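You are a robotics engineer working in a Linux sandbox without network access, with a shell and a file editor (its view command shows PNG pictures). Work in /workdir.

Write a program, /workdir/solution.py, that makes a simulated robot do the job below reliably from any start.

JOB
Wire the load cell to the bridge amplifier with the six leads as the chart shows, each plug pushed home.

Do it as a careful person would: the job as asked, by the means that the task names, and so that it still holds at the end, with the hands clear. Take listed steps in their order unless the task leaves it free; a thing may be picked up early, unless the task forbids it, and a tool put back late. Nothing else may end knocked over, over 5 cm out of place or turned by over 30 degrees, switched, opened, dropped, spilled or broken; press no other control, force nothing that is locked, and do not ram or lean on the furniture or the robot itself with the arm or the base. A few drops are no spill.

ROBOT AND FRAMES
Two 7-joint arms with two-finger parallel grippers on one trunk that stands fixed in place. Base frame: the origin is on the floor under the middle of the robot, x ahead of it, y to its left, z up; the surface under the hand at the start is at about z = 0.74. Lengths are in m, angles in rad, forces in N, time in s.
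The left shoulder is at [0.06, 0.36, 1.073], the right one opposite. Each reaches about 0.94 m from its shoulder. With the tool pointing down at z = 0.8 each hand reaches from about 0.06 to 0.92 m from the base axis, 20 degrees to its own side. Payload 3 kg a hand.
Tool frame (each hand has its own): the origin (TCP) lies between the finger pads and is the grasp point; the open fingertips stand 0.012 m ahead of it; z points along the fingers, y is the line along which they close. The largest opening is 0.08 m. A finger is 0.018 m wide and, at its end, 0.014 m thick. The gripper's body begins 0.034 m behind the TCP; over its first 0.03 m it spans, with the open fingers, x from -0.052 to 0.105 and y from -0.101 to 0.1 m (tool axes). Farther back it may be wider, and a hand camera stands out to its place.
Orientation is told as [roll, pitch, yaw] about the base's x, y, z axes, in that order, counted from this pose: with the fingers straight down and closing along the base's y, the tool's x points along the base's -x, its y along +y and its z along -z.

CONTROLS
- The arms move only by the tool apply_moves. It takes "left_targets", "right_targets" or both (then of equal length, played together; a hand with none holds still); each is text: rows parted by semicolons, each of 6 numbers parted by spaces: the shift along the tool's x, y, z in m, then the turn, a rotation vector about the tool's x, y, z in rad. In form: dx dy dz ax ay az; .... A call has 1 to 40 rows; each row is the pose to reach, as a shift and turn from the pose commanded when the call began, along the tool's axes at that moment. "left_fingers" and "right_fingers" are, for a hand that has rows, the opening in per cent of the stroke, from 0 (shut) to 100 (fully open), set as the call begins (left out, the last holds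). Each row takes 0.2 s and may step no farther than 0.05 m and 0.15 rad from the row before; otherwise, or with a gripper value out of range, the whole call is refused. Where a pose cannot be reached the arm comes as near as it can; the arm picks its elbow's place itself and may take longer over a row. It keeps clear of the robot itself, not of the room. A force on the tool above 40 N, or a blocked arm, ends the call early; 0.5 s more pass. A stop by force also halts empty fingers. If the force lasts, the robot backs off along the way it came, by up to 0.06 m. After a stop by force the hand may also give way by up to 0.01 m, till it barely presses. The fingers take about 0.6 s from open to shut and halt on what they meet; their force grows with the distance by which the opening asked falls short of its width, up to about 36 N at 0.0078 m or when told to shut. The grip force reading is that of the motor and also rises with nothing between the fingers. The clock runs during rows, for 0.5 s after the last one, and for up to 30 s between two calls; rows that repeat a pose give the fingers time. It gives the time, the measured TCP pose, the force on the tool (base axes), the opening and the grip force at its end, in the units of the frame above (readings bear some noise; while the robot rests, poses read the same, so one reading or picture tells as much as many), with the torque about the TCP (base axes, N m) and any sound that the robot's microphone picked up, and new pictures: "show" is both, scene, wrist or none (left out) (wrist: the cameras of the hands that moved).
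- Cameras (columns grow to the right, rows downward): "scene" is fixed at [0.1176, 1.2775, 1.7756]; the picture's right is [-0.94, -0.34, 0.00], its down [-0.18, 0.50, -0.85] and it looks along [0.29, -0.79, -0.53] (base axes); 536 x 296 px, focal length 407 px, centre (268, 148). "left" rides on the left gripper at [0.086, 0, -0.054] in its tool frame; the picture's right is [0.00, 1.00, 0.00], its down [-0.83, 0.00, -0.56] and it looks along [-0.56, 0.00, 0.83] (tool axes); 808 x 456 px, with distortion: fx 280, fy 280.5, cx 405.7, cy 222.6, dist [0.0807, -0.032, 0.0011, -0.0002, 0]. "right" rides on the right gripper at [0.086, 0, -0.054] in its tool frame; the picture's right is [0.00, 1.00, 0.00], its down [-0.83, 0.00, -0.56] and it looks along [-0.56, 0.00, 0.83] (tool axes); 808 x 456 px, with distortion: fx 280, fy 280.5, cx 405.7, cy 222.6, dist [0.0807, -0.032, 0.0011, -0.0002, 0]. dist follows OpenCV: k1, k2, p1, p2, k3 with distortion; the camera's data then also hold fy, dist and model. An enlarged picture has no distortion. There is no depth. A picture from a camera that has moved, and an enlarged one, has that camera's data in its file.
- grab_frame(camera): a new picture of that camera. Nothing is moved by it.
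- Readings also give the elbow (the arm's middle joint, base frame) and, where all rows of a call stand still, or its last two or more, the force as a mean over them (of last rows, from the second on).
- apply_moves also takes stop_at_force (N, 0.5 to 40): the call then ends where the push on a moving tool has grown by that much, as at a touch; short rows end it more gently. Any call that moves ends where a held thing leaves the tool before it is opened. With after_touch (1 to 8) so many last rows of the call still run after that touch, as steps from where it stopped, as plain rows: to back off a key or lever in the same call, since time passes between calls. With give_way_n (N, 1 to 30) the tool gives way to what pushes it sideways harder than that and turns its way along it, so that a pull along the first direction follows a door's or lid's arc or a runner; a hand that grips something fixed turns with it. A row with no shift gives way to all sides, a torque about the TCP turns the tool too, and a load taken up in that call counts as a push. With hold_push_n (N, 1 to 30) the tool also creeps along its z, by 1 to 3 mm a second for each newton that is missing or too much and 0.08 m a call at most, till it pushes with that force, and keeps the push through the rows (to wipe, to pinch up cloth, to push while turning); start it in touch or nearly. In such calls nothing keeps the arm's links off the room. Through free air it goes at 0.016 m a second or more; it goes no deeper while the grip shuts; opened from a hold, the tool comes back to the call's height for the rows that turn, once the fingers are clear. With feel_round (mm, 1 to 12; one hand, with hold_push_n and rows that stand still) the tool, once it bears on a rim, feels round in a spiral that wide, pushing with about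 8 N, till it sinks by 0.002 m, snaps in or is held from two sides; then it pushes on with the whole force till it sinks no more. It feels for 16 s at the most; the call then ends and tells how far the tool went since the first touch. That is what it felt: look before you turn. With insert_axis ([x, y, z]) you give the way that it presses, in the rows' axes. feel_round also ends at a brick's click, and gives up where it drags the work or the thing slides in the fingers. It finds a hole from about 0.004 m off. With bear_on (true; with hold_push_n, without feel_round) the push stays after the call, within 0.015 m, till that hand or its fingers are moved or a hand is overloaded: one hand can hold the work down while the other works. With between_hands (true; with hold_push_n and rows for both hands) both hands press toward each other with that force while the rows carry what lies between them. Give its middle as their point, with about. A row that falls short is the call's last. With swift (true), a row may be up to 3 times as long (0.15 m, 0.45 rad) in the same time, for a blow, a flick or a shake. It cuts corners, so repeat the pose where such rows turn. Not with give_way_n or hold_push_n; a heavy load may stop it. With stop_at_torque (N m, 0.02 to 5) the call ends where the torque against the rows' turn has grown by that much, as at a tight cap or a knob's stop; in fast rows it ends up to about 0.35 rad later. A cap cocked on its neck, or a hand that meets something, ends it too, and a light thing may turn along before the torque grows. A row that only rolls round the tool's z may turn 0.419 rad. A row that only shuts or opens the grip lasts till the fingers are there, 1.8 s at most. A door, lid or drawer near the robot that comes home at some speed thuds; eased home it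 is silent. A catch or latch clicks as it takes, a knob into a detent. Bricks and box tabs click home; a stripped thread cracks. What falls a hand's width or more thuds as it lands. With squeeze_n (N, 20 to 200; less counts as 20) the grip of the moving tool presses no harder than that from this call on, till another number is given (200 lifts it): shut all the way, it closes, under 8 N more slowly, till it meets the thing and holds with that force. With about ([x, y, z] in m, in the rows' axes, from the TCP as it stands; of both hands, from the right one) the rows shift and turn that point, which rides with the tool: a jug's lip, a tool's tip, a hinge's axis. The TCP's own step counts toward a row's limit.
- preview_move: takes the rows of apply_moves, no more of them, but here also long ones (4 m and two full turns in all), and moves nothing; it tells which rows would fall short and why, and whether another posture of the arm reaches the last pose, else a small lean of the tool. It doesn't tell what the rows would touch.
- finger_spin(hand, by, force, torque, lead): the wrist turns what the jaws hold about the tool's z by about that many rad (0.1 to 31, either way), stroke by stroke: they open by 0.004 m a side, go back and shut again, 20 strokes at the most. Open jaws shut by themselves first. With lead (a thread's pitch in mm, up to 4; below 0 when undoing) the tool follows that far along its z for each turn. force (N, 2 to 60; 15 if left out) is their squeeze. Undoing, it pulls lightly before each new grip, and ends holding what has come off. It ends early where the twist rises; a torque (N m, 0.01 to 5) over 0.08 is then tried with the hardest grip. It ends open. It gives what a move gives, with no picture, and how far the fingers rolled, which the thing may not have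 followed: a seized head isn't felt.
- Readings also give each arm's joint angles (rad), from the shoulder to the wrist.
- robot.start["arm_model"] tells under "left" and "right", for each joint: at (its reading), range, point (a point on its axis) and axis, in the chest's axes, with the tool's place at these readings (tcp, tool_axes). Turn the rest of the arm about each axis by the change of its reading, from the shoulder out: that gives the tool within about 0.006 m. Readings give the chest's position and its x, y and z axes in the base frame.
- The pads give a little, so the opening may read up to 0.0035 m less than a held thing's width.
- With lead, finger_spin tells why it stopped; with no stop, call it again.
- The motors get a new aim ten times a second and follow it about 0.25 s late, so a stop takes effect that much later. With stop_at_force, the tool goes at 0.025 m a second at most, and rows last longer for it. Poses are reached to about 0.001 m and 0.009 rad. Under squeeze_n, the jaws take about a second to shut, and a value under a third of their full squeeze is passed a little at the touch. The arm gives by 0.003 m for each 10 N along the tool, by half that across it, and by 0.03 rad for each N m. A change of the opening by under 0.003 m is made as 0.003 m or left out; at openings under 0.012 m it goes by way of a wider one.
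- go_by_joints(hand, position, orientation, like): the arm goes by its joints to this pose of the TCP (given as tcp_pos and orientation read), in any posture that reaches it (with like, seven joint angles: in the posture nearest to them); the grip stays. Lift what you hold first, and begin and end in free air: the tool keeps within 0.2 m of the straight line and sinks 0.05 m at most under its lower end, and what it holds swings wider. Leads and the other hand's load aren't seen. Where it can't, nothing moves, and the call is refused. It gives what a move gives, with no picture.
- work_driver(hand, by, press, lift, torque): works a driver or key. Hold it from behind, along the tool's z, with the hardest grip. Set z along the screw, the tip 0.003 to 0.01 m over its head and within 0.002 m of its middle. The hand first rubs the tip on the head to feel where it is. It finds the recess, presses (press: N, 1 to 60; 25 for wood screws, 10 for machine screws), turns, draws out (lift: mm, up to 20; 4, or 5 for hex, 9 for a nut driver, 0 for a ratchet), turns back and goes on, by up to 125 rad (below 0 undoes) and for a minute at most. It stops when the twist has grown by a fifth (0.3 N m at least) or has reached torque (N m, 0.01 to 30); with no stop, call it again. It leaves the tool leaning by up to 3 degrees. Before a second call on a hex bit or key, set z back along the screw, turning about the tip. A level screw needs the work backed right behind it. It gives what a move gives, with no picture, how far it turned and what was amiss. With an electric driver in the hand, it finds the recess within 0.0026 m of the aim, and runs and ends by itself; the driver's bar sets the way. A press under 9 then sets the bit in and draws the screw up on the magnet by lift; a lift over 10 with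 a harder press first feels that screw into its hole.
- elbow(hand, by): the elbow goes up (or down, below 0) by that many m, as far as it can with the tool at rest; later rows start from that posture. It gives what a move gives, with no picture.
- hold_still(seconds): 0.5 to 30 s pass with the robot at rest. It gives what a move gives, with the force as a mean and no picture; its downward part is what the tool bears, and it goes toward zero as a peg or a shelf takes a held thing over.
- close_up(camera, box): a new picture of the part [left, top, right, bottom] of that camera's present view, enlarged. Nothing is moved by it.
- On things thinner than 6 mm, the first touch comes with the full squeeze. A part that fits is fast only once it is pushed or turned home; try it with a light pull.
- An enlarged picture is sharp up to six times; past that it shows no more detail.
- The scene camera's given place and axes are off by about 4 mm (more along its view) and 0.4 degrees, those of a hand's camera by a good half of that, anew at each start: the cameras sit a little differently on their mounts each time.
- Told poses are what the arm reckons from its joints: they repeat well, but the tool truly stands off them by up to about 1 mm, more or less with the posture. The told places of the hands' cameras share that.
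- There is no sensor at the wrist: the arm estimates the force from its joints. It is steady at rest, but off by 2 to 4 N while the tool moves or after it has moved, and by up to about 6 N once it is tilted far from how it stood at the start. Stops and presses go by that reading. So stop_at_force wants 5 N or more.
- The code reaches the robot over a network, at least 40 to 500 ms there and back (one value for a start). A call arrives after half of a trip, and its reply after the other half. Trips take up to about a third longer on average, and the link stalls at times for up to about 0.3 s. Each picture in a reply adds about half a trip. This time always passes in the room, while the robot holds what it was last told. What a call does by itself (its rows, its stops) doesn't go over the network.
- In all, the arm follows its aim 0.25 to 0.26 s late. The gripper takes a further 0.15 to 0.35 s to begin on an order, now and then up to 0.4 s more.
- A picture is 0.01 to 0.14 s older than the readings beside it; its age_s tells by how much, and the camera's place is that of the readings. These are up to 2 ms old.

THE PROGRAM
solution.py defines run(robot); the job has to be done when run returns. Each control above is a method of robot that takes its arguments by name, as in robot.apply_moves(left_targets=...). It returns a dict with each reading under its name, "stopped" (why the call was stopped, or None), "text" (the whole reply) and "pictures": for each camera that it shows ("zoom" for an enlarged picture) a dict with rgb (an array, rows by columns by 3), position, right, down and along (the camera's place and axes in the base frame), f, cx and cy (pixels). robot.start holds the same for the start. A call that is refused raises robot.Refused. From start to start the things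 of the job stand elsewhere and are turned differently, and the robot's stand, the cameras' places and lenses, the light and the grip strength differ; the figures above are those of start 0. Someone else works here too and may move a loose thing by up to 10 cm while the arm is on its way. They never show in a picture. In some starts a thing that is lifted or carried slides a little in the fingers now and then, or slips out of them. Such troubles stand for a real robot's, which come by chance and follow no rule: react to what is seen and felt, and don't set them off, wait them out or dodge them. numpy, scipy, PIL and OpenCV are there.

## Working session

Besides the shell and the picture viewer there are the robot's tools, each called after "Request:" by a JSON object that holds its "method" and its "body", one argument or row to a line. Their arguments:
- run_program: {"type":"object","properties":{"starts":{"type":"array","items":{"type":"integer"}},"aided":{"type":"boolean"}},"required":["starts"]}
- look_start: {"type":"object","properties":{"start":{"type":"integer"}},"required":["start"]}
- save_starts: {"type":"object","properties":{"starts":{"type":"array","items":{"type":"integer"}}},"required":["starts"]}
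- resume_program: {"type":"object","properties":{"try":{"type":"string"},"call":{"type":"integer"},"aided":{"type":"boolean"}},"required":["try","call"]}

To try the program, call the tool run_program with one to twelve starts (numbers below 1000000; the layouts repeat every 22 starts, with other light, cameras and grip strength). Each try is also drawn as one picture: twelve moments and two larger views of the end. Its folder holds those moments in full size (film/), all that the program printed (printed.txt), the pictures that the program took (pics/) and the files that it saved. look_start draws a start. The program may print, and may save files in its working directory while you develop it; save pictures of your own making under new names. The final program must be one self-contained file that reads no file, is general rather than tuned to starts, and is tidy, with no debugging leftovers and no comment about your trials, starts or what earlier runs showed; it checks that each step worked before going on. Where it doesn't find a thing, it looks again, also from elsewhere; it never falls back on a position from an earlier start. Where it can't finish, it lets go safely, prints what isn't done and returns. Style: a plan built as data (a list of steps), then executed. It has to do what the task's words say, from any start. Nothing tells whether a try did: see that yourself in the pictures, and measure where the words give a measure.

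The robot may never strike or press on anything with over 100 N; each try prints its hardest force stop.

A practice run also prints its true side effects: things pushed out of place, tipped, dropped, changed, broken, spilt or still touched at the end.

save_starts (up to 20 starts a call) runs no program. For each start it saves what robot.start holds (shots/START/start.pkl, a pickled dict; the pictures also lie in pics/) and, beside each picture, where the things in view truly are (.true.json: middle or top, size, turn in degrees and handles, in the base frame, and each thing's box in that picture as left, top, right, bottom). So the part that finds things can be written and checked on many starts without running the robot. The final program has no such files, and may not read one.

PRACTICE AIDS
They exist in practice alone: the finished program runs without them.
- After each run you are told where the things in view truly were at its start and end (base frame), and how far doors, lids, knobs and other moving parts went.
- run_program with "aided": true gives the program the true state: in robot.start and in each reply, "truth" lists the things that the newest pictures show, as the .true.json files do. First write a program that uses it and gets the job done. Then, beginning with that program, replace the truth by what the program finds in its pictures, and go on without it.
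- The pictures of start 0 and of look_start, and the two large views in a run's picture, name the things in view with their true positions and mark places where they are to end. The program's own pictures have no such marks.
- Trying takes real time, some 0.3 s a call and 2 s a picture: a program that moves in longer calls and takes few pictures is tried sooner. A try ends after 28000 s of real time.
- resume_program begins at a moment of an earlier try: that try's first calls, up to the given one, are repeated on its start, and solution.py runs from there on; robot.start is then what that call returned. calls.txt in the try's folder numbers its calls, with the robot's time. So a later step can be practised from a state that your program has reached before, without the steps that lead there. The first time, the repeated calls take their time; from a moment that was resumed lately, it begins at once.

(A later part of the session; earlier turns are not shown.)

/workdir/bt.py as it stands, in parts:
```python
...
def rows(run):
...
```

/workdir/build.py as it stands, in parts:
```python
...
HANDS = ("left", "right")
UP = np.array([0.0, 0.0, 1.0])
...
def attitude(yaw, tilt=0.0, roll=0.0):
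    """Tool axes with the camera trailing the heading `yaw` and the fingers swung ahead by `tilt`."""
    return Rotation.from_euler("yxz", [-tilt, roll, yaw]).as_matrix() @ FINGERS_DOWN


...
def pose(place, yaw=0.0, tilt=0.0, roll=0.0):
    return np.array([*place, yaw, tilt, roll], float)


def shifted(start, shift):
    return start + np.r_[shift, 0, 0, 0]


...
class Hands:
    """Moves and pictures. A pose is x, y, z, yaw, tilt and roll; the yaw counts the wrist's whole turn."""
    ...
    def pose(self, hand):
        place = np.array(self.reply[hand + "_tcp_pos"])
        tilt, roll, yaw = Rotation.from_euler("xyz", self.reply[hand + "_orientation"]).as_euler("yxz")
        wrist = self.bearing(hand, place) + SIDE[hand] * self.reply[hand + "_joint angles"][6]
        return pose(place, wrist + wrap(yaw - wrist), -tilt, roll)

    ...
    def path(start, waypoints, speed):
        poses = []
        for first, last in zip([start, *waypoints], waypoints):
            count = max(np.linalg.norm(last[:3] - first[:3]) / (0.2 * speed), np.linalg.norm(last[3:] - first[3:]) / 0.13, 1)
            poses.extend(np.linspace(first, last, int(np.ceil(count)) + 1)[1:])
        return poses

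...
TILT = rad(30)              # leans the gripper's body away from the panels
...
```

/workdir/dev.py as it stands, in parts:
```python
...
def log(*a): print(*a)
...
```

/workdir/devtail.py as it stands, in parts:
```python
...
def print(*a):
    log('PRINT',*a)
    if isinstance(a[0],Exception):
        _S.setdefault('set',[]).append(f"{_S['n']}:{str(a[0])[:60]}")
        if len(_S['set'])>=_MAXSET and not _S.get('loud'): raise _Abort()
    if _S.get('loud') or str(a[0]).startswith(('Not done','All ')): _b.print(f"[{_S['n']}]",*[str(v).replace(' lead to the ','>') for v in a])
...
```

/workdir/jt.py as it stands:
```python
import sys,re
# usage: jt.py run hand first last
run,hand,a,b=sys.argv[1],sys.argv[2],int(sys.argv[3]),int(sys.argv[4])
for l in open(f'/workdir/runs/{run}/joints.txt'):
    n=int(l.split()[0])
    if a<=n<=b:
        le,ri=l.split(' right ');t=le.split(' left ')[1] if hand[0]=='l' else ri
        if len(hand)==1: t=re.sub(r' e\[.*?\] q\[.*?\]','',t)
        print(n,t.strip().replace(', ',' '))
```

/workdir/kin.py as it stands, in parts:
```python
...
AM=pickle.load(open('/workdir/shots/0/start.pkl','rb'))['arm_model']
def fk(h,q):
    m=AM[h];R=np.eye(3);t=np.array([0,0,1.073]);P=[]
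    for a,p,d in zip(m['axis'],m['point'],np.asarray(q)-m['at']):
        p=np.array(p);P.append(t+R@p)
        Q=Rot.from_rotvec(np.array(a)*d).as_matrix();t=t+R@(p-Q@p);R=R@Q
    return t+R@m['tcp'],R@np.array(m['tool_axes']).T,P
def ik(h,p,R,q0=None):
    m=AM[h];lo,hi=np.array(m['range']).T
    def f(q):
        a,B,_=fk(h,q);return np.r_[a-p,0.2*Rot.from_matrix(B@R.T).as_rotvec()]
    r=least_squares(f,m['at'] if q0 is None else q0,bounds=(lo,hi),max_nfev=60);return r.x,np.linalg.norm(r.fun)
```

```bash
cd /workdir && cat runs/048_start3/log.txt | cut -c1-260; cat sheet.py
```

```text
[12 11s] order ['green', 'white', 'black', 'blue', 'red', 'yellow']
[15 14s] draw out [<red 0.748,0.253 107d s0.66>, <red 0.791,0.270 106d s0.65>] <left 0.748,0.253 -73d/0 cost 1.00 tail 0.00 back> [ 0.4076  0.4404  0.7728 -1.2817  0.      0.    ] [0.0885 0.0195 0.006 ] [0.028417610853209374, 0.07458075644233197]
[17 19s] PRINT there is no room for the hand at the red lead
[21 26s] inspect 0 0 0 0
[24 29s] draw out [<red 0.748,0.253 108d s0.66>, <red 0.791,0.270 107d s0.64>] <left 0.748,0.253 -72d/0 cost 2.50 tail 0.00 back> [ 0.4077  0.4404  0.7728 -1.2517  0.      0.    ] [0.0929 0.0195 0.006 ] [0.0282765299482588, 0.07442874704901281]
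[26 34s] PRINT there is no room for the hand at the red lead
[30 41s] inspect 0 0 0 0
[33 44s] draw out [<red 0.748,0.253 107d s0.66>, <red 0.791,0.270 107d s0.65>] <left 0.791,0.270 -93d/0 cost 2.06 tail 0.00 back> [ 0.3641  0.0825  0.7728 -1.6158  0.      0.    ] [0.0925 0.0198 0.006 ] [0.02829572549476267, 0.07444859873575194]
[44 85s]    ! stopped in row 8 (left hand): the force on the tool changed by as much as was asked; the commanded pose now lies on the row's line, as far along as the tool got []
[44 85s] drawn False [ 0.1556  0.0687 -0.0005  0.0048 -0.005   0.    ] [4.8 0.6 0.6] [-0.1 -1.4  0.9]
[48 102s]    ! stopped in row 10 (right hand): the force on the tool changed by as much as was asked; the commanded pose now lies on the row's line, as far along as the tool got []
[48 102s] drawn False [ 0.1565  0.0691 -0.0008  0.0068 -0.007   0.002 ] [ 3.1 -0.9  0.6] [ 0.3 -1.2  1.7]
[54 120s] untwist left [ 0.52    0.4699  1.1002 -0.003   0.002  -0.002 ]
[58 128s] box cell [-0.0215 -0.0123 -0.0003] 14.0625
[67 137s] order ['green', 'white', 'black', 'blue', 'red', 'yellow']
[67 137s] PRINT the red lead still runs under the cell
[72 147s] inspect 0 0 0 0
[75 150s] draw out [<red 0.520,0.149 93d s0.74>, <red 0.735,0.265 73d s0.68>] <left 0.520,0.149 -87d/0 cost 1.00 tail 0.00 back> [ 0.3606  0.0744  0.7728 -1.5108  0.      0.    ] [-0.1049  0.0398  0.006 ] [0.09931169188228817, 0.047697509084791756]
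[86 179s]    ! stopped in row 1 (left hand): the force on the tool changed by as much as was asked; the commanded pose now lies on the row's line, as far along as the tool got []
[86 179s] drawn False [0.1529 0.072  0.0009 0.0138 0.002  0.002 ] [ 5.8  0.8 -0.1] [-8.3 -6.5  2.2]
[93 210s] drawn True [ 0.0003  0.0007 -0.0005  0.0028  0.002   0.002 ] [1.6 0.3 0.1] [11.3  6.6  1.1]
[99 228s] untwist right [ 0.5174 -0.4683  1.1    -0.003   0.005   0.002 ]
[103 234s] box cell [-0.0025 -0.0006  0.0003] 1.5601
[114 247s] order ['green', 'white', 'black', 'blue', 'red', 'yellow']
[114 247s] PRINT the red lead still runs under the cell
[114 247s] real 486.5575 cpu 10.8462
from dev import *
# usage: sheet.py run [first last] : plan views of the surveys of a try
run=sys.argv[1];lo,hi=(int(sys.argv[2]),int(sys.argv[3])) if len(sys.argv)>2 else (0,9999)
res=float(sys.argv[4]) if len(sys.argv)>4 else 0.0024
fs=[f for f in sorted(glob.glob(f'runs/{run}/p*plans_*.pk')) if lo<=int(f.split('/')[-1][1:5])<=hi]
X,Y=np.meshgrid(np.arange(0.90,0.32,-res),np.arange(0.52,-0.52,-res),indexing='ij');G=np.stack([X,Y,X*0+0.745],-1)
ims=[]
for a,b in zip(fs,fs[1:]):
    if not (a.endswith('l.pk') and b.endswith('r.pk')): continue
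    m=np.where((Y>0)[...,None],Q(a).sample(G),Q(b).sample(G)).astype('u1').copy()
    cv2.putText(m,b.split('/')[-1][1:5],(5,20),0,0.6,(255,0,255),2);ims.append(m)
show(ims[:20],min(len(ims),int(1750/ims[0].shape[1])))
```

```bash
cd /workdir && cat runs/048_start5/log.txt | cut -c1-220
```

```text
[12 12s] order ['green', 'white', 'black', 'blue', 'yellow', 'red']
[15 15s] draw out [<red 0.794,0.346 97d s0.64>, <red 0.841,0.351 99d s0.63>] <left 0.792,0.263 -95d/10 cost 2.31 tail 0.08 back> [ 0.5048  0.3687  0.7742 -1.6661  0.1745  0.    ] [0.0472 0.1019 0.006 ] [0.016851302854045
[26 57s] drawn True [-0.0001 -0.0009  0.0007  0.0041  0.0005  0.    ] [-0.2 -0.4  0.8] [-11.3  -6.3  -2. ]
[43 85s] order ['green', 'white', 'black', 'blue', 'yellow', 'red']
[52 95s] draw out [<green 0.697,0.017 114d s0.77>, <green 0.739,0.035 113d s0.76>] <left 0.697,0.017 -46d/25 cost 1.70 tail 0.00 back> [ 0.4583  0.3475  0.7755 -0.7977  0.4363  0.    ] [-0.0046  0.0632  0.006 ] [0.153516
[63 139s] drawn True [-0.0005  0.0001  0.0009  0.0025 -0.0013  0.0018] [-2.2 -0.2  0.4] [-8.5  0.6  1.7]
[71 156s] box amplifier [-0.0007  0.0001 -0.002 ] 0.2238
[76 166s] untwist right [ 0.5201 -0.4694  1.1014 -0.003  -0.002  -0.003 ]
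[85 180s] order ['white', 'black', 'blue', 'yellow', 'green', 'red']
[95 199s] white [<white 0.674,-0.247 78d s0.75>, <white 0.721,-0.265 83d s0.73>]
[95 199s] direct cell <right 0.672,-0.256 78d/30 cost 0.07 tail 0.00 > 
[100 210s] landing <white 0.536,-0.156 -68d s0.06>
[107 243s] lie [ 1.5  0.  -0.1  0.7] 0.7211
[118 264s]   push 11.2:2 9.7:4 7.0:-0 5.3:4 3.9:4 2.5:6 0.5:7 SNAP [7.  0.  1.7] -0.0002
[122 276s] untwist right [ 0.5194 -0.4701  1.0983  0.002   0.002   0.003 ]
[126 282s] white [<white 0.581,-0.197 -81d s0.75>]
[126 282s] relocate <left 0.579,-0.188 -101d/30 cost 1.35 tail 0.00 >
[131 294s] landing <white 0.524,-0.120 -68d s0.06>
[139 313s] white [<white 0.526,-0.132 -65d s0.74>]
[139 313s] direct amplifier <right 0.522,-0.124 -65d/30 cost 0.55 tail 0.00 > 
[150 340s] lie [-0.6  0.   0.5  0.2] 0.6437
[164 368s]   push 11.8:-1 10.2:-1 9.2:1 6.3:-0 4.7:2 3.7:5 2.0:11 1.4:1 0.6:3 -1.2:6 SNAP [6. 0. 1.] -0.0004
[176 394s] black [<black 0.663,-0.072 78d s0.71>, <black 0.643,-0.095 62d s0.51>]
[176 394s] relocate <right 0.651,-0.142 82d/10 cost 1.79 tail 0.05 >
[181 405s] landing <black 0.584,-0.036 68d s0.06>
[189 426s] black [<black 0.586,-0.022 70d s0.74>, <black 0.644,-0.090 51d s0.72>]
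[189 426s] direct cell <right 0.583,-0.031 70d/30 cost 0.00 tail 0.00 > 
[194 438s] landing <black 0.584,-0.024 -68d s0.06>
[201 471s] lie [ 0.2  0.   0.6 -0.3] 0.765
[215 500s]   push 11.2:1 9.8:1 7.6:1 5.5:0 3.8:1 2.7:6 2.4:8 1.2:8 0.4:8 -0.6:7 SNAP [ 7.3 -0.5 -2.9] -0.0008
[222 515s] black [<black 0.608,-0.084 -138d s0.66>]
[222 515s] relocate <left 0.620,-0.025 -10d/10 cost 1.88 tail 0.08 >
[227 525s] landing <black 0.572,-0.024 -68d s0.06>
[228 530s]    ! stopped in row 3 (left hand): the force on the tool changed by as much as was asked; the commanded pose now lies on the row's line, as far along as the tool got []
[232 536s] PRINT the black lead did not come up freely
[236 545s] inspect 3 3 3 0
[239 548s] black [<black 0.610,-0.085 -142d s0.67>]
[239 548s] relocate <right 0.644,-0.007 99d/10 cost 1.94 tail 0.09 back>
[244 560s] landing <black 0.572,-0.024 -68d s0.06>
[249 576s] untwist left [ 0.5194  0.4698  1.0995  0.002  -0.004  -0.003 ]
[251 584s] untwist right [ 0.5216 -0.4713  1.0984  0.005  -0.      0.005 ]
[255 592s] black [<black 0.584,-0.037 -37d s0.75>]
[255 592s] direct amplifier <right 0.577,-0.031 -37d/30 cost 1.50 tail 0.00 > 
[266 618s] lie [  0.1  -0.    3.9 -16.8] 0.6924
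[279 644s]   push 11.0:1 10.2:1 8.5:5 6.1:2 5.0:5 3.9:9 3.1:6 2.0:9 0.9:7 SNAP [ 7.4 -0.8  1. ] -0.0006
[289 660s] blue [<blue 0.579,-0.321 -173d s0.69>, <blue 0.580,-0.361 -159d s0.67>]
[289 660s] direct amplifier <right 0.588,-0.320 187d/30 cost 0.58 tail 0.00 > 
[294 675s] landing <blue 0.536,-0.204 68d s0.06>
[301 710s] lie [-0.7  0.   0.7 -0.3] 0.685
[313 734s]   push 10.4:-0 8.6:3 6.6:0 5.3:4 4.1:5 2.7:7 0.8:7 -0.1:4 SNAP [ 4.2 -0.5 -0.6] -0.0001
[318 741s] blue [<blue 0.525,-0.234 -98d s0.75>]
[318 741s] direct cell <left 0.527,-0.225 -98d/30 cost 0.11 tail 0.00 > 
[329 769s] lie [-0.1 -0.   1.  -0. ] 0.7739
[341 793s]   push 11.2:2 9.4:3 6.8:-0 5.3:1 4.0:3 1.5:4 -0.0:7 -1.6:4 SNAP [ 4.4  0.2 -1.4] -0.0005
[344 800s] untwist left [ 0.5222  0.47    1.1015 -0.002  -0.002   0.    ]
[346 806s] untwist right [ 0.5204 -0.4705  1.1002  0.     -0.004  -0.002 ]
[353 815s] yellow [<yellow 0.620,0.297 112d s0.64>, <yellow 0.577,0.281 109d s0.63>]
[353 815s] direct cell <left 0.623,0.289 92d/30 cost 1.42 tail 0.00 > twisted
[358 827s] landing <yellow 0.536,0.024 68d s0.05>
[365 864s] lie [1.  0.  0.8 0.5] 0.7643
[390 902s]   push 11.6:2 10.0:2 8.2:3 7.1:2 7.1:-0 7.2:-2 6.6:5 6.3:1 6.3:-2 5.9:5 5.4:2 5.4:-2(2~11) 5.5:-4(2~11) 5.5:-4(4~11) 5.7:-8(6~11) 7.3:-5(15~8) 8.5:-3(8~11) 9.2:-6(8~11) 11.2:-3(8~11) 10.9:4(8~11) 10.4:11(8~11)
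[396 910s]    ! stopped in row 4 (left hand): the held thing left the tool; the commanded pose is now the measured one []
[396 910s] trouble a move was stopped: stopped in row 4 (left hand): the held thing left the tool; the commanded pose is now the measured one
[396 910s] PRINT a move was stopped: stopped in row 4 (left hand): the held thing left the tool; the commanded pose is now the measured one
[397 914s] untwist left [ 0.5195  0.4694  1.1003 -0.002  -0.     -0.002 ]
[402 924s] box cell [-0.0097  0.0145 -0.0007] -6.9656
[402 924s] inspect 6 6 6 0
[411 935s] yellow [<yellow 0.553,0.081 73d s0.68>]
[411 935s] direct amplifier <right 0.551,0.073 73d/30 cost 0.60 tail 0.00 > 
[416 947s] landing <yellow 0.560,0.012 68d s0.06>
[417 968s]    ! stopped in row 17 (right hand): the force on the tool changed by as much as was asked; the commanded pose now lies on the row's line, as far along as the tool got []
[419 976s]    ! stopped in row 5 (right hand): the force on the tool changed by as much as was asked; the commanded pose now lies on the row's line, as far along as the tool got []
[421 979s] trouble the yellow lead did not come up freely
[421 979s] PRINT the yellow lead did not come up freely
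[422 984s] untwist right [ 0.5222 -0.4701  1.0996  0.002   0.002   0.002 ]
[426 990s] inspect 6 6 6 0
[435 1000s] yellow [<yellow 0.581,0.074 53d s0.70>]
[435 1000s] relocate <left 0.590,0.041 -7d/10 cost 1.76 tail 0.05 back>
[440 1013s] landing <yellow 0.548,0.036 0d s0.06>
[441 1018s]    ! stopped in row 3 (left hand): the force on the tool changed by as much as was asked; the commanded pose now lies on the row's line, as far along as the tool got []
[445 1024s] PRINT the yellow lead did not come up freely
[445 1024s] real 2370.8448 cpu 38.5587
```

```bash
cd /workdir && python sheet.py 048_start5 80 445 0.0024
```

```text
(no output)
```

View /workdir/view/a.png

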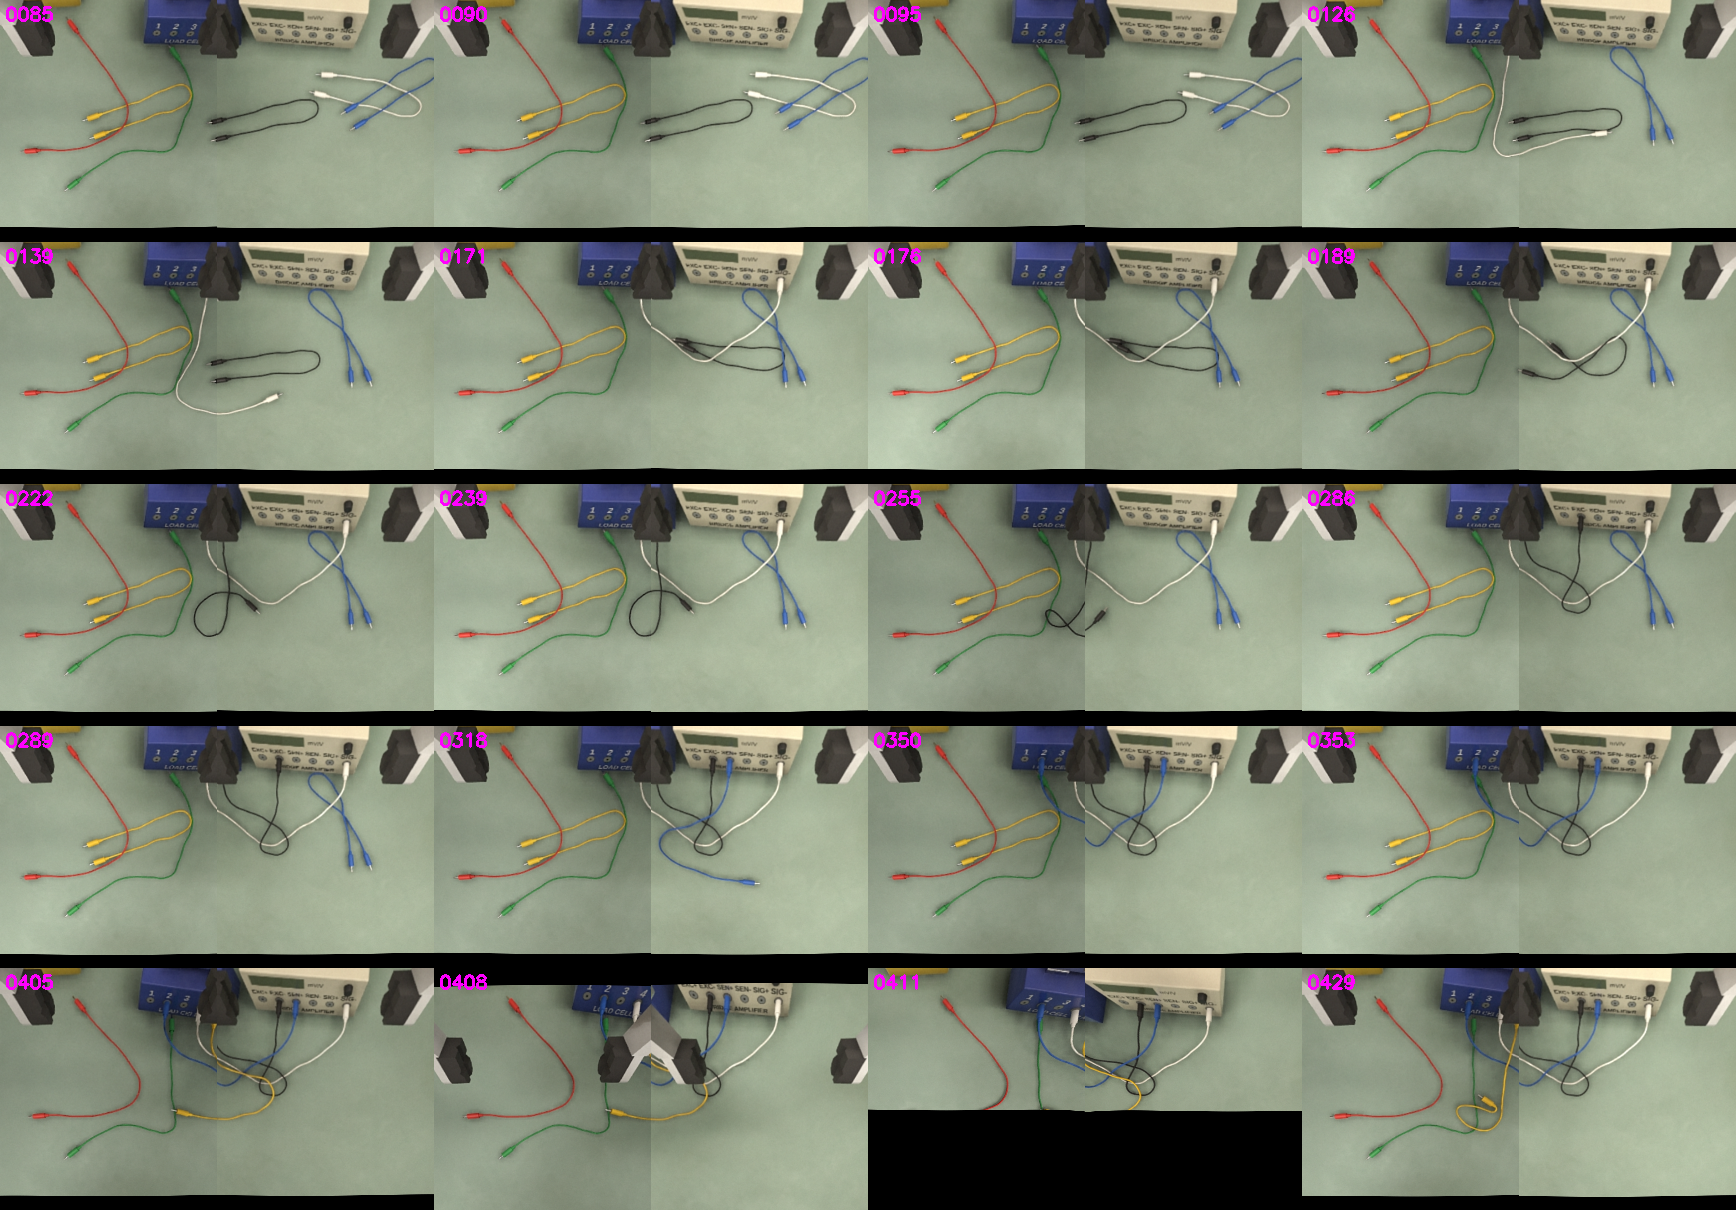

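```bash
cd /workdir && python jt.py 048_start5 left 364 397 | cut -c1-200; python jt.py 048_start5 left 224 230| cut -c1-200;  python jt.py 048_start5 left 437 443| cut -c1-200; grep -n "push" runs/048_start5/log.txt | tail -1
```

```text
364 [0.7347 0.0059 0.8281] [-0.003 -0.524 -0.012] e[0.3812 0.3782 1.132] q[2.855 -1.267 -2.039 1.525 -1.782 0.955 1.365] f[-1.8 -1.5 -0.2] w0.0104
367 [0.7492 0.0045 0.7889] [0.004 -0.517 -0.025] e[0.3861 0.3759 1.0791] q[2.857 -1.452 -1.958 1.424 -1.923 1.011 1.304] f[-1.6 -0.6 1.1] w0.0104
368 [0.7526 0.0055 0.7885] [0.002 -0.508 -0.033] e[0.386 0.375 1.0771] q[2.861 -1.459 -1.955 1.408 -1.909 1.007 1.278] f[-1.5 -0.7 0.8] w0.0104
369 [0.7527 0.0044 0.7886] [0.005 -0.518 -0.024] e[0.386 0.3731 1.0778] q[2.866 -1.457 -1.958 1.407 -1.92 1.009 1.295] f[-0.8 -0.7 0.4] w0.0104
370 [0.758 0.0051 0.7895] [-0.005 -0.52 -0.023] e[0.3861 0.374 1.0711] q[2.859 -1.485 -1.932 1.389 -1.939 1.014 1.274] f[-2.5 -1.6 1.8] w0.0104
371 [0.7596 0.0046 0.7892] [0.0 -0.517 -0.028] e[0.3859 0.3741 1.066] q[2.857 -1.506 -1.909 1.381 -1.955 1.033 1.257] f[-3.3 -1.3 2.6] w0.0104
372 [0.7614 0.0047 0.7892] [0.0 -0.515 -0.028] e[0.386 0.3739 1.062] q[2.857 -1.525 -1.892 1.372 -1.967 1.045 1.244] f[-4.2 -1.6 1.9] w0.0104
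373 [0.7625 0.0041 0.7885] [0.127 -0.513 -0.098] e[0.3819 0.368 1.0171] q[2.857 -1.723 -1.67 1.358 -2.218 1.3 1.131] f[-3.2 -4.0 0.6] w0.0104
374 [0.7625 0.0042 0.7887] [0.134 -0.509 -0.099] e[0.382 0.3669 1.018] q[2.861 -1.721 -1.669 1.354 -2.215 1.307 1.129] f[-0.6 -5.4 -1.3] w0.0104
375 [0.7624 0.0045 0.7886] [0.148 -0.511 -0.112] e[0.3819 0.3672 1.0188] q[2.862 -1.716 -1.674 1.356 -2.217 1.309 1.124] f[0.7 -8.5 -1.3] w0.0104
376 [0.763 0.0056 0.7886] [-0.004 -0.517 -0.035] e[0.3859 0.375 1.0611] q[2.854 -1.527 -1.892 1.37 -1.97 1.035 1.236] f[-6.2 -3.7 -0.2] w0.0104
377 [0.7633 0.0047 0.7891] [0.132 -0.51 -0.108] e[0.382 0.3691 1.0171] q[2.857 -1.726 -1.663 1.356 -2.218 1.304 1.117] f[-1.5 -7.3 -1.6] w0.0104
378 [0.7633 0.0049 0.7891] [0.15 -0.509 -0.12] e[0.3819 0.3671 1.0169] q[2.861 -1.724 -1.665 1.354 -2.224 1.312 1.11] f[0.5 -9.3 -2.3] w0.0107
379 [0.7638 0.006 0.7894] [-0.001 -0.51 -0.045] e[0.3859 0.3749 1.0599] q[2.852 -1.532 -1.887 1.365 -1.963 1.037 1.213] f[-5.8 -7.6 0.1] w0.0107
380 [0.7642 0.0048 0.7897] [0.141 -0.51 -0.113] e[0.3821 0.368 1.0159] q[2.861 -1.728 -1.66 1.353 -2.224 1.309 1.108] f[-3.0 -8.9 0.1] w0.0104
381 [0.7642 0.005 0.7896] [0.148 -0.511 -0.124] e[0.3821 0.368 1.0159] q[2.859 -1.728 -1.662 1.354 -2.227 1.309 1.105] f[0.7 -12.5 -0.8] w0.0104
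382 [0.7641 0.0051 0.7894] [0.159 -0.518 -0.129] e[0.382 0.367 1.0171] q[2.861 -1.724 -1.667 1.356 -2.234 1.312 1.108] f[2.4 -14.0 -1.6] w0.0104
383 [0.7641 0.0051 0.7893] [0.173 -0.518 -0.136] e[0.3822 0.3657 1.018] q[2.866 -1.719 -1.67 1.354 -2.236 1.318 1.107] f[2.4 -14.0 -1.3] w0.0104
384 [0.7639 0.0052 0.7893] [0.192 -0.519 -0.15] e[0.382 0.364 1.0199] q[2.871 -1.714 -1.676 1.351 -2.236 1.328 1.103] f[6.4 -17.9 -2.1] w0.0104
385 [0.7624 0.0068 0.7897] [0.206 -0.519 -0.162] e[0.382 0.3661 1.017] q[2.864 -1.724 -1.663 1.365 -2.258 1.347 1.093] f[4.0 -18.5 -2.4] w0.0107
386 [0.7612 0.008 0.7901] [0.229 -0.518 -0.178] e[0.3821 0.3662 1.0192] q[2.866 -1.719 -1.669 1.368 -2.26 1.358 1.089] f[1.5 -16.3 -1.8] w0.0107
387 [0.7605 0.0089 0.7903] [0.248 -0.518 -0.189] e[0.3821 0.3649 1.02] q[2.868 -1.712 -1.674 1.374 -2.262 1.368 1.089] f[4.7 -17.5 -1.6] w0.0107
388 [0.7586 0.0108 0.7906] [0.265 -0.513 -0.204] e[0.3821 0.3669 1.0181] q[2.862 -1.721 -1.665 1.384 -2.278 1.389 1.075] f[2.1 -18.0 -4.7] w0.0107
389 [0.7589 0.013 0.7897] [0.007 -0.53 -0.074] e[0.3848 0.3899 1.056] q[2.805 -1.55 -1.862 1.422 -2.023 1.047 1.211] f[-5.2 -13.6 0.0] w0.0107
390 [0.7594 0.0122 0.7893] [0.0 -0.525 -0.061] e[0.3849 0.388 1.055] q[2.81 -1.553 -1.861 1.415 -2.018 1.049 1.215] f[-11.9 -7.8 2.5] w0.0107
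391 [0.7595 0.0103 0.7897] [0.255 -0.517 -0.194] e[0.3819 0.3671 1.0169] q[2.862 -1.726 -1.663 1.381 -2.281 1.382 1.082] f[-0.5 -14.5 -2.0] w0.0107
392 [0.7588 0.0115 0.7897] [0.282 -0.517 -0.215] e[0.3821 0.3659 1.019] q[2.866 -1.717 -1.672 1.384 -2.285 1.395 1.075] f[2.4 -18.0 -2.9] w0.0107
393 [0.7569 0.0136 0.7902] [0.307 -0.513 -0.23] e[0.382 0.3668 1.016] q[2.862 -1.728 -1.66 1.395 -2.306 1.422 1.063] f[0.0 -16.4 -3.8] w0.0107
394 [0.7561 0.0141 0.7903] [0.33 -0.515 -0.237] e[0.382 0.3648 1.018] q[2.868 -1.719 -1.667 1.398 -2.311 1.436 1.068] f[4.0 -17.9 -4.9] w0.0104
395 [0.7539 0.0162 0.7907] [0.354 -0.513 -0.259] e[0.382 0.367 1.0158] q[2.862 -1.728 -1.662 1.412 -2.33 1.459 1.056] f[5.2 -17.7 -4.6] w0.0111
396 [0.7376 0.0143 0.8265] [0.061 -0.529 -0.038] e[0.383 0.404 1.0581] q[2.752 -1.576 -1.731 1.548 -2.101 1.267 1.264] f[-1.2 -0.9 -0.9] w0.0
397 [0.5195 0.4694 1.1003] [-0.002 0.0 -0.002] e[0.1151 0.6701 1.161] q[1.513 -1.41 -1.086 2.152 -1.154 1.871 0.625] f[-0.7 -0.4 -0.2] w0.0
225 [0.621 -0.0254 0.7652] [-0.002 -0.18 -0.178] e[0.3459 0.2851 1.211] q[0.117 0.909 0.525 1.712 -0.892 0.592 1.002] f[-0.4 -0.6 1.0] w0.0166
226 [0.6197 -0.0255 0.7542] [0.009 -0.176 -0.171] e[0.3481 0.2799 1.2048] q[0.136 0.929 0.508 1.698 -0.899 0.59 1.018] f[0.3 -0.2 1.2] w0.0166
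227 [0.6198 -0.0255 0.7543] [0.007 -0.176 -0.169] e[0.3481 0.2799 1.2048] q[0.134 0.929 0.508 1.698 -0.899 0.59 1.018] f[0.4 -0.2 1.2] w0.0026
228 [0.6233 -0.0236 0.8481] [0.009 -0.176 -0.169] e[0.3229 0.2999 1.2571] q[0.042 0.757 0.63 1.766 -0.792 0.707 0.939] f[6.3 -0.4 -0.9] w0.0026
229 [0.6163 -0.0277 0.7681] [0.007 -0.176 -0.169] e[0.3431 0.2808 1.2151] q[0.133 0.894 0.515 1.723 -0.88 0.597 1.014] f[-2.0 -0.2 1.2] w0.0026
230 [0.617 -0.0277 0.7562] [0.007 -0.178 -0.169] e[0.3461 0.2779 1.208] q[0.147 0.918 0.499 1.707 -0.888 0.585 1.021] f[0.9 -0.5 2.0] w0.0026
438 [0.5906 0.0436 0.7666] [0.0 -0.176 -0.115] e[0.2901 0.2359 1.2691] q[0.483 0.672 0.038 2.025 -0.319 0.298 0.696] f[-3.1 -0.3 1.0] w0.0155
439 [0.5905 0.0428 0.7536] [0.0 -0.176 -0.115] e[0.2941 0.2321 1.2609] q[0.492 0.702 0.03 2.012 -0.325 0.279 0.703] f[-0.6 1.1 1.2] w0.0155
440 [0.5904 0.0428 0.7536] [0.0 -0.176 -0.124] e[0.295 0.232 1.261] q[0.489 0.702 0.033 2.012 -0.326 0.278 0.696] f[-0.8 1.3 1.1] w0.0019
441 [0.5939 0.0443 0.8507] [-0.002 -0.175 -0.119] e[0.2561 0.2599 1.3148] q[0.436 0.483 0.098 2.068 -0.264 0.443 0.628] f[6.3 -1.6 -2.9] w0.0019
442 [0.5868 0.0415 0.7663] [0.0 -0.176 -0.12] e[0.2881 0.2341 1.27] q[0.492 0.667 0.037 2.033 -0.316 0.291 0.693] f[-1.6 1.4 0.9] w0.0019
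443 [0.5872 0.0414 0.7574] [0.0 -0.176 -0.122] e[0.291 0.232 1.2639] q[0.497 0.689 0.03 2.023 -0.319 0.279 0.696] f[0.0 0.3 4.1] w0.0019
61:[390 902s]   push 11.6:2 10.0:2 8.2:3 7.1:2 7.1:-0 7.2:-2 6.6:5 6.3:1 6.3:-2 5.9:5 5.4:2 5.4:-2(2~11) 5.5:-4(2~11) 5.5:-4(4~11) 5.7:-8(6~11) 7.3:-5(15~8) 8.5:-3(8~11) 9.2:-6(8~11) 11.2:-3(8~11) 10.9:4(8~11) 10.4:11(8~11) NO [10.9  7.4 -2.1] -0.0005
```

```bash
cd /workdir && python jt.py 048_start5 left 350 365 | cut -c1-200; cat tw.py; cat kin.py; python - <<'E'
import pickle
s=pickle.load(open('/workdir/shots/0/start.pkl','rb'))
for h in ('left','right'): print(h,s['arm_model'][h]['range'])
E
```

```text
351 [0.5913 0.2204 1.0692] [0.0 0.349 0.003] e[0.2031 0.3181 1.3641] q[0.367 0.22 -0.152 1.745 0.106 1.522 0.192] f[-0.7 -0.8 0.7] w0.0799
354 [0.6222 0.3027 0.881] [0.007 -0.522 1.592] e[0.2381 0.2462 1.322] q[0.794 0.478 -0.599 2.065 -0.325 0.843 2.061] f[-0.2 -0.2 1.2] w0.0244
356 [0.6253 0.2891 0.7674] [-0.009 -0.524 1.577] e[0.2619 0.1579 1.232] q[0.983 0.866 -0.747 2.016 0.101 0.628 1.873] f[0.2 -0.1 1.7] w0.0244
357 [0.6242 0.2889 0.7561] [0.002 -0.521 1.573] e[0.2621 0.148 1.218] q[1.007 0.915 -0.763 2.002 0.182 0.627 1.822] f[0.3 0.3 1.1] w0.0244
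358 [0.6242 0.2888 0.756] [0.002 -0.521 1.573] e[0.2621 0.148 1.218] q[1.007 0.915 -0.763 2.002 0.182 0.627 1.822] f[0.5 0.4 1.6] w0.0104
359 [0.6011 0.0597 1.2592] [0.001 -0.524 0.0] e[0.1641 0.396 1.3799] q[2.019 -0.325 -1.264 1.798 -0.73 1.112 0.934] f[-1.0 0.5 0.3] w0.0104
360 [0.5518 -0.0591 1.1102] [0.002 -0.522 -0.005] e[0.2052 0.3369 1.3651] q[2.724 -0.33 -1.838 1.927 -0.906 0.934 1.304] f[-1.2 0.4 0.1] w0.0104
361 [0.7324 0.0048 0.8805] [-0.004 -0.524 -0.021] e[0.3699 0.376 1.1742] q[2.852 -1.127 -2.053 1.567 -1.642 0.934 1.332] f[-1.5 -1.3 -1.1] w0.0104
363 [0.7345 0.0056 0.8284] [-0.001 -0.524 -0.012] e[0.3812 0.3782 1.132] q[2.855 -1.267 -2.039 1.527 -1.782 0.955 1.367] f[-0.3 -1.5 0.0] w0.0104
364 [0.7347 0.0059 0.8281] [-0.003 -0.524 -0.012] e[0.3812 0.3782 1.132] q[2.855 -1.267 -2.039 1.525 -1.782 0.955 1.365] f[-1.8 -1.5 -0.2] w0.0104
from bt import *
H=Hands(FakeRobot(0))
for run in sorted(glob.glob('runs/'+sys.argv[1])):
    run=run[5:];R=rows(run);ns=sorted(R)
    for h in HANDS:
        for a,b in zip(ns,ns[1:]):
            qa,qb=R[a][h]['q'],R[b][h]['q']
            if abs(qb[2])>0.7>=abs(qa[2]):
                e=next((n for n in ns if n>b and abs(R[n][h]['q'][2])<0.7),999)
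                f=lambda p:f"{p[0]:.2f},{p[1]:.2f},{p[2]:.2f} {np.degrees(p[3]):4.0f}/{np.degrees(p[4]):3.0f} s{H.slack(h,p):.2f}"
                print(run[9:],h[0],b,'-',e,f(R[a][h]['pose']),'->',f(R[b][h]['pose']),qb.round(1),'max',max(abs(R[n][h]['q'][2]) for n in ns if b<=n<e))
import numpy as np, pickle
from scipy.spatial.transform import Rotation as Rot
from scipy.optimize import least_squares
AM=pickle.load(open('/workdir/shots/0/start.pkl','rb'))['arm_model']
def fk(h,q):
    m=AM[h];R=np.eye(3);t=np.array([0,0,1.073]);P=[]
    for a,p,d in zip(m['axis'],m['point'],np.asarray(q)-m['at']):
        p=np.array(p);P.append(t+R@p)
        Q=Rot.from_rotvec(np.array(a)*d).as_matrix();t=t+R@(p-Q@p);R=R@Q
    return t+R@m['tcp'],R@np.array(m['tool_axes']).T,P
def ik(h,p,R,q0=None):
    m=AM[h];lo,hi=np.array(m['range']).T
    def f(q):
        a,B,_=fk(h,q);return np.r_[a-p,0.2*Rot.from_matrix(B@R.T).as_rotvec()]
    r=least_squares(f,m['at'] if q0 is None else q0,bounds=(lo,hi),max_nfev=60);return r.x,np.linalg.norm(r.fun)
left [[-2.86234, 2.86234], [-1.72788, 1.72788], [-2.86234, 2.86234], [0.10472, 3.03687], [-2.86234, 2.86234], [-0.57596, 3.12414], [-3.64774, 2.07694]]
right [[-2.86234, 2.86234], [-1.72788, 1.72788], [-2.86234, 2.86234], [0.10472, 3.03687], [-2.86234, 2.86234], [-0.57596, 3.12414], [-3.64774, 2.07694]]
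```

```bash
cd /workdir && cat bt.py && cat > lim.py <<'E'
from bt import *
import kin
lo,hi=np.array(kin.AM['left']['range']).T
n=0;out=[]
for run in sorted(glob.glob('runs/'+sys.argv[1])):
    R=rows(run[5:])
    for l in open(run+'/log.txt'):
        if '  push' in l:
            c=int(l[1:].split()[0]);k=len([w for w in l.split() if ':' in w])
            r=R[max(i for i in R if i<=c)]
            h=min(HANDS,key=lambda h:r[h]['pose'][2])
            qs=np.array([R[i][h]['q'] for i in R if c-k<=i<=c])
            m=np.minimum(qs-lo,hi-qs).min(0);n+=1
            out.append((abs(qs[0][2]),k,m.min()))
            if m.min()<0.25 or abs(qs[0][2])>0.9: print(run[9:],c,h[0],k,qs[0].round(2),'margin',m.min().round(2),m.argmin()+1,'ptp',np.ptp(qs,axis=0).max().round(2),'SNAP' in l)
print(n)
o=np.array(out)
for a,b in ((0,.3),(.3,.6),(.6,.9),(.9,1.5),(1.5,4)): s=(o[:,0]>=a)&(o[:,0]<b);print(a,b,s.sum(),o[s,1].mean().round(1))
E
python lim.py '04[78]_start*'
```

```text
from dev import *
import re,ast
def rows(run):
    R={}
    for l in open(f'/workdir/runs/{run}/joints.txt'):
        n=int(l.split()[0]);le,ri=l.split(' right ');r={}
        for h,t in (('left',le.split(' left ')[1]),('right',ri)):
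            v=[np.array(ast.literal_eval(x)) for x in re.findall(r'\[.*?\]',t)]
            tilt,roll,yaw=Rotation.from_euler('xyz',v[1]).as_euler('yxz')
            r[h]=dict(pose=pose(v[0],yaw,-tilt,roll),q=v[3],f=v[4],w=float(t.split(' w')[-1]))
        R[n]=r
    return R
def boxes_at(run,n):
    f=[g for g in sorted(glob.glob(f'/workdir/runs/{run}/p*.pk')) if int(g.split('/')[-1][1:5])>n][:1] or sorted(glob.glob(f'/workdir/runs/{run}/p*.pk'))[-1:]
    return {k:Box(**v) for k,v in L(f[0])['boxes'].items()}
if __name__=='__main__':
    run,hand,a,b=sys.argv[1],{'l':'left','r':'right'}[sys.argv[2]],int(sys.argv[3]),int(sys.argv[4])
    R=rows(run);B=boxes_at(sys.argv[5] if len(sys.argv)>5 else run,a)
    p=R[[n for n in R if n<=b][-1]][hand]['pose']
    box=min(B.values(),key=lambda x:np.linalg.norm(x.middle-p[:3]));i=np.linalg.norm(box.sockets()-p[:3],axis=1).argmin();A=np.array([box.inward,box.leftward,UP]);H=socket_pose(box,i)
    for n in range(a,b+1):
        if n in R:
            r=R[n][hand];d=r['pose']-H
            print(n,(A@d[:3]*1000).round(1),np.degrees(d[3:]).round(1),'F',(A@r['f']).round(1),r['w'])
start0 74 r 13 [-2.17 -0.99  2.37  1.86  1.68  0.35 -1.02] margin 0.31 3 ptp 0.19 True
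start0 196 r 11 [-2.41 -0.82  2.78  1.88  1.09  0.03 -0.59] margin 0.08 3 ptp 0.43 True
start0 379 r 17 [-1.82 -1.23  2.23  1.62  1.27  0.42 -0.14] margin 0.47 2 ptp 0.16 True
start11 251 r 9 [-2.32 -0.99  2.72  1.57  0.11  0.22  0.6 ] margin 0.14 3 ptp 0.78 True
start13 137 r 16 [-2.23 -0.98  2.72  1.57  0.07  0.22  0.64] margin 0.12 3 ptp 0.9 True
start13 205 r 11 [-2.08 -1.15  2.58  1.32  0.35  0.41  0.56] margin 0.28 3 ptp 0.42 True
start13 367 r 9 [-2.47 -0.81  2.84  1.9   0.65 -0.   -0.19] margin 0.02 3 ptp 0.77 True
start19 142 r 10 [-2.25 -0.87  2.72  1.79 -0.08  0.11  0.78] margin 0.12 3 ptp 1.22 True
start19 204 r 11 [-2.08 -1.02  2.61  1.58  0.26  0.26  0.62] margin 0.23 3 ptp 0.12 True
start19 291 r 18 [-1.99 -0.96  2.46  1.85  1.05  0.23 -0.17] margin 0.4 3 ptp 0.19 False
start19 323 r 14 [-1.88 -1.04  2.33  1.83  1.24  0.33 -0.26] margin 0.52 3 ptp 0.08 False
start19 406 l 9 [-2.3  -0.81  2.74  1.94  0.25  0.    0.37] margin 0.1 3 ptp 1.31 True
start19 468 r 10 [-2.14 -0.9   2.64  1.85  0.51  0.1   0.26] margin 0.23 3 ptp 0.71 True
start20 136 r 10 [-2.21 -1.14  2.62  1.3   0.36  0.42  0.47] margin 0.24 3 ptp 0.45 True
start20 292 r 8 [-2.29 -1.03  2.68  1.51  0.36  0.26  0.34] margin 0.18 3 ptp 0.65 True
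start20 414 r 10 [-2.2  -1.13  2.58  1.36  0.5   0.42  0.33] margin 0.28 3 ptp 0.41 True
start5 237 r 8 [-2.2  -1.13  2.62  1.35  0.26  0.34  0.58] margin 0.23 3 ptp 0.49 True
start5 301 r 14 [ 0.36  1.32  0.55  0.89 -1.15  0.78  1.17] margin 0.18 2 ptp 1.25 True
start5 380 r 7 [-2.33 -0.98  2.74  1.58  0.11  0.19  0.56] margin 0.13 3 ptp 0.86 True
start7 134 r 12 [-1.93 -1.23  2.39  1.35  0.62  0.46  0.51] margin 0.46 2 ptp 0.09 True
start9 278 r 8 [-2.41 -0.74  2.77  2.09 -0.03 -0.12  0.52] margin 0.08 3 ptp 1.7 True
start0 173 r 12 [-2.14 -1.08  2.67  1.41  0.12  0.34  0.72] margin 0.19 3 ptp 0.58 True
start0 308 r 14 [-2.44 -0.82  2.81  1.89  0.97  0.02 -0.49] margin 0.05 3 ptp 0.52 True
start0 380 r 10 [-2.03 -1.06  2.52  1.6   0.61  0.25  0.29] margin 0.34 3 ptp 0.4 True
start10 102 r 9 [-1.92 -1.16  2.48  1.42  0.68  0.34  0.25] margin 0.38 3 ptp 0.26 True
start10 410 l 8 [ 2.42 -1.06 -2.11  2.03 -1.95  0.84  1.69] margin 0.39 7 ptp 0.06 True
start12 116 r 9 [-2.32 -0.85  2.7   1.85 -0.05  0.1   0.78] margin 0.16 3 ptp 1.36 True
start12 193 r 10 [-1.99 -1.15  2.55  1.4   0.67  0.3   0.14] margin 0.31 3 ptp 0.36 True
start13 157 r 14 [-2.02 -1.12  2.49  1.51  0.66  0.31  0.27] margin 0.37 3 ptp 0.3 True
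start13 228 r 14 [-2.35 -0.89  2.78  1.75 -0.01  0.09  0.6 ] margin 0.07 3 ptp 1.2 True
start13 407 l 22 [ 2.86 -1.45 -1.92  1.45 -1.83  1.1   1.31] margin -0.0 1 ptp 0.36 False
start2 118 r 13 [-2.27 -0.88  2.7   1.86  0.51  0.03  0.16] margin 0.16 3 ptp 0.83 True
start2 353 l 15 [-2.65 -0.68  2.88  2.18  0.08 -0.19  0.3 ] margin -0.01 3 ptp 1.35 True
start2 419 l 9 [-2.28 -0.82  2.72  1.95  0.24  0.02  0.42] margin 0.15 3 ptp 1.04 True
start21 122 r 8 [-2.1  -0.95  2.53  1.78  1.35  0.24 -0.73] margin 0.33 3 ptp 0.16 True
start21 153 r 8 [-0.83  1.37  1.21  1.92 -2.07  1.05  1.47] margin 0.35 2 ptp 0.07 True
start5 118 r 7 [-2.15 -1.16  2.57  1.34  0.4   0.37  0.49] margin 0.29 3 ptp 0.38 True
start5 279 r 9 [ 0.96  1.17 -0.89  1.76 -0.7  -0.33  1.6 ] margin 0.24 6 ptp 0.23 True
start5 390 l 21 [ 2.87 -1.46 -1.96  1.41 -1.92  1.01  1.3 ] margin -0.01 1 ptp 0.38 False
start9 231 r 13 [-2.31 -0.82  2.66  2.    0.24 -0.01  0.5 ] margin 0.18 3 ptp 1.19 True
229
0 0.3 83 10.9
0.3 0.6 68 10.5
0.6 0.9 40 10.1
0.9 1.5 1 8.0
1.5 4 37 11.6
```

```bash
cd /workdir && cat > /tmp/t4.py <<'E'
from bt import *
import kin
lo,hi=np.array(kin.AM['left']['range']).T
def follow(h,q,poses):
    q=q.copy()
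    for p in poses:
        for _ in range(4):
            def err(q):
                a,B,_=kin.fk(h,q);return np.r_[a-p[:3],0.3*Rotation.from_matrix(B@attitude(*p[3:]).T).as_rotvec()]
            e=err(q);J=np.array([(err(q+1e-5*d)-e)/1e-5 for d in np.eye(7)]).T
            free=np.ones(7,bool)
            for _ in range(3):
                dq=np.zeros(7);dq[free]=-J[:,free].T@np.linalg.solve(J[:,free]@J[:,free].T+1e-5*np.eye(6),e)
                bad=(q+dq>hi)|(q+dq<lo)
                if not (bad&free).any(): break
                free&=~bad
            q=(q+dq).clip(lo,hi)
    return q
if __name__=='__main__':
  R=rows('048_start5');h='left'
  a,b=R[358][h],R[359][h]
  start,over=a['pose'],b['pose']
  q=follow(h,a['q'],Hands.path(start,[shifted(start, 0.14 * UP), shifted((2 * start + over) / 3, 0.2 * UP), over],0.1));print(q,b['q'])
  r=R[361][h]
  for spot in ((0.58,0.05,0.95),(0.55,0.2,0.97),(0.52,0.2,0.97),(0.55,0.25,1.0),(0.52,0.1,0.97)):
    for tilt in (0,TILT):
      p=pose(spot,0,tilt)
      q=follow(h,r['q'],Hands.path(r['pose'],[p],0.1))
      qn,_=kin.ik(h,p[:3],attitude(*p[3:]),np.array([0.15, -0.014, 0.065, 2.117, 0.002, 1.04, 0.215]))
      d=np.array([kin.fk(h,x)[0]-p[:3] for x in np.linspace(q,qn,15)])
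      print(spot,round(tilt,1),q.round(2),qn.round(2),d.min(0).round(2),d.max(0).round(2))
E
python /tmp/t4.py; grep -h untwist runs/048_start*/log.txt | wc -l; grep -h "Refused\|refus" runs/048_start*/log.txt
```

```text
[ 2.0528 -0.3589 -1.2751  1.7948 -0.7681  1.1299  0.9535] [ 2.019 -0.325 -1.264  1.798 -0.73   1.112  0.934]
(0.58, 0.05, 0.95) 0 [ 2.53 -1.   -1.72  1.9  -1.06  1.27  1.17] [ 0.36  0.31  0.19  1.98 -0.08  0.85  0.59] [-0.02 -0.01 -0.  ] [0.03 0.08 0.33]
(0.58, 0.05, 0.95) 0.5 [ 2.45 -0.77 -1.78  2.17 -1.55  0.92  1.57] [ 0.33  0.23  0.2   2.23 -0.94  0.36  1.34] [-0. -0. -0.] [0.03 0.04 0.24]
(0.55, 0.2, 0.97) 0 [ 2.   -0.92 -1.53  2.22 -1.01  1.22  1.  ] [ 0.2   0.04  0.11  2.3  -0.01  0.8   0.32] [-0.  0. -0.] [0.01 0.04 0.19]
(0.55, 0.2, 0.97) 0.5 [ 1.8  -0.67 -1.48  2.49 -1.53  0.73  1.4 ] [ 0.14 -0.04  0.1   2.57 -0.83  0.16  1.03] [-0.  0. -0.] [0.01 0.02 0.11]
(0.52, 0.2, 0.97) 0 [ 1.93 -0.92 -1.47  2.32 -1.01  1.21  1.03] [ 0.22 -0.04  0.12  2.4   0.01  0.78  0.33] [-0. -0. -0.] [0.01 0.03 0.16]
(0.52, 0.2, 0.97) 0.5 [ 1.7  -0.68 -1.39  2.57 -1.54  0.74  1.44] [ 0.08 -0.12  0.17  2.66 -0.84  0.14  1.06] [-0. -0. -0.] [0.01 0.01 0.09]
(0.55, 0.25, 1.0) 0 [ 1.84 -0.92 -1.43  2.24 -0.96  1.27  0.89] [ 0.15 -0.05  0.07  2.32  0.    0.87  0.22] [-0.01 -0.   -0.  ] [0.   0.03 0.16]
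(0.55, 0.25, 1.0) 0.5 [ 1.57 -0.74 -1.35  2.53 -1.46  0.75  1.23] [-0.18 -0.18  0.38  2.66 -0.3   0.14  0.5 ] [-0.01 -0.01 -0.  ] [0.   0.01 0.11]
(0.52, 0.1, 0.97) 0 [ 2.25 -0.93 -1.56  2.18 -1.01  1.23  1.19] [ 0.33  0.07  0.19  2.26 -0.02  0.81  0.53] [-0.  0. -0.] [0.02 0.04 0.21]
(0.52, 0.1, 0.97) 0.5 [ 2.1  -0.67 -1.51  2.43 -1.5   0.86  1.59] [ 0.29 -0.03  0.2   2.51 -0.53  0.3   0.93] [-0. -0.  0.] [0.01 0.02 0.12]
95
```

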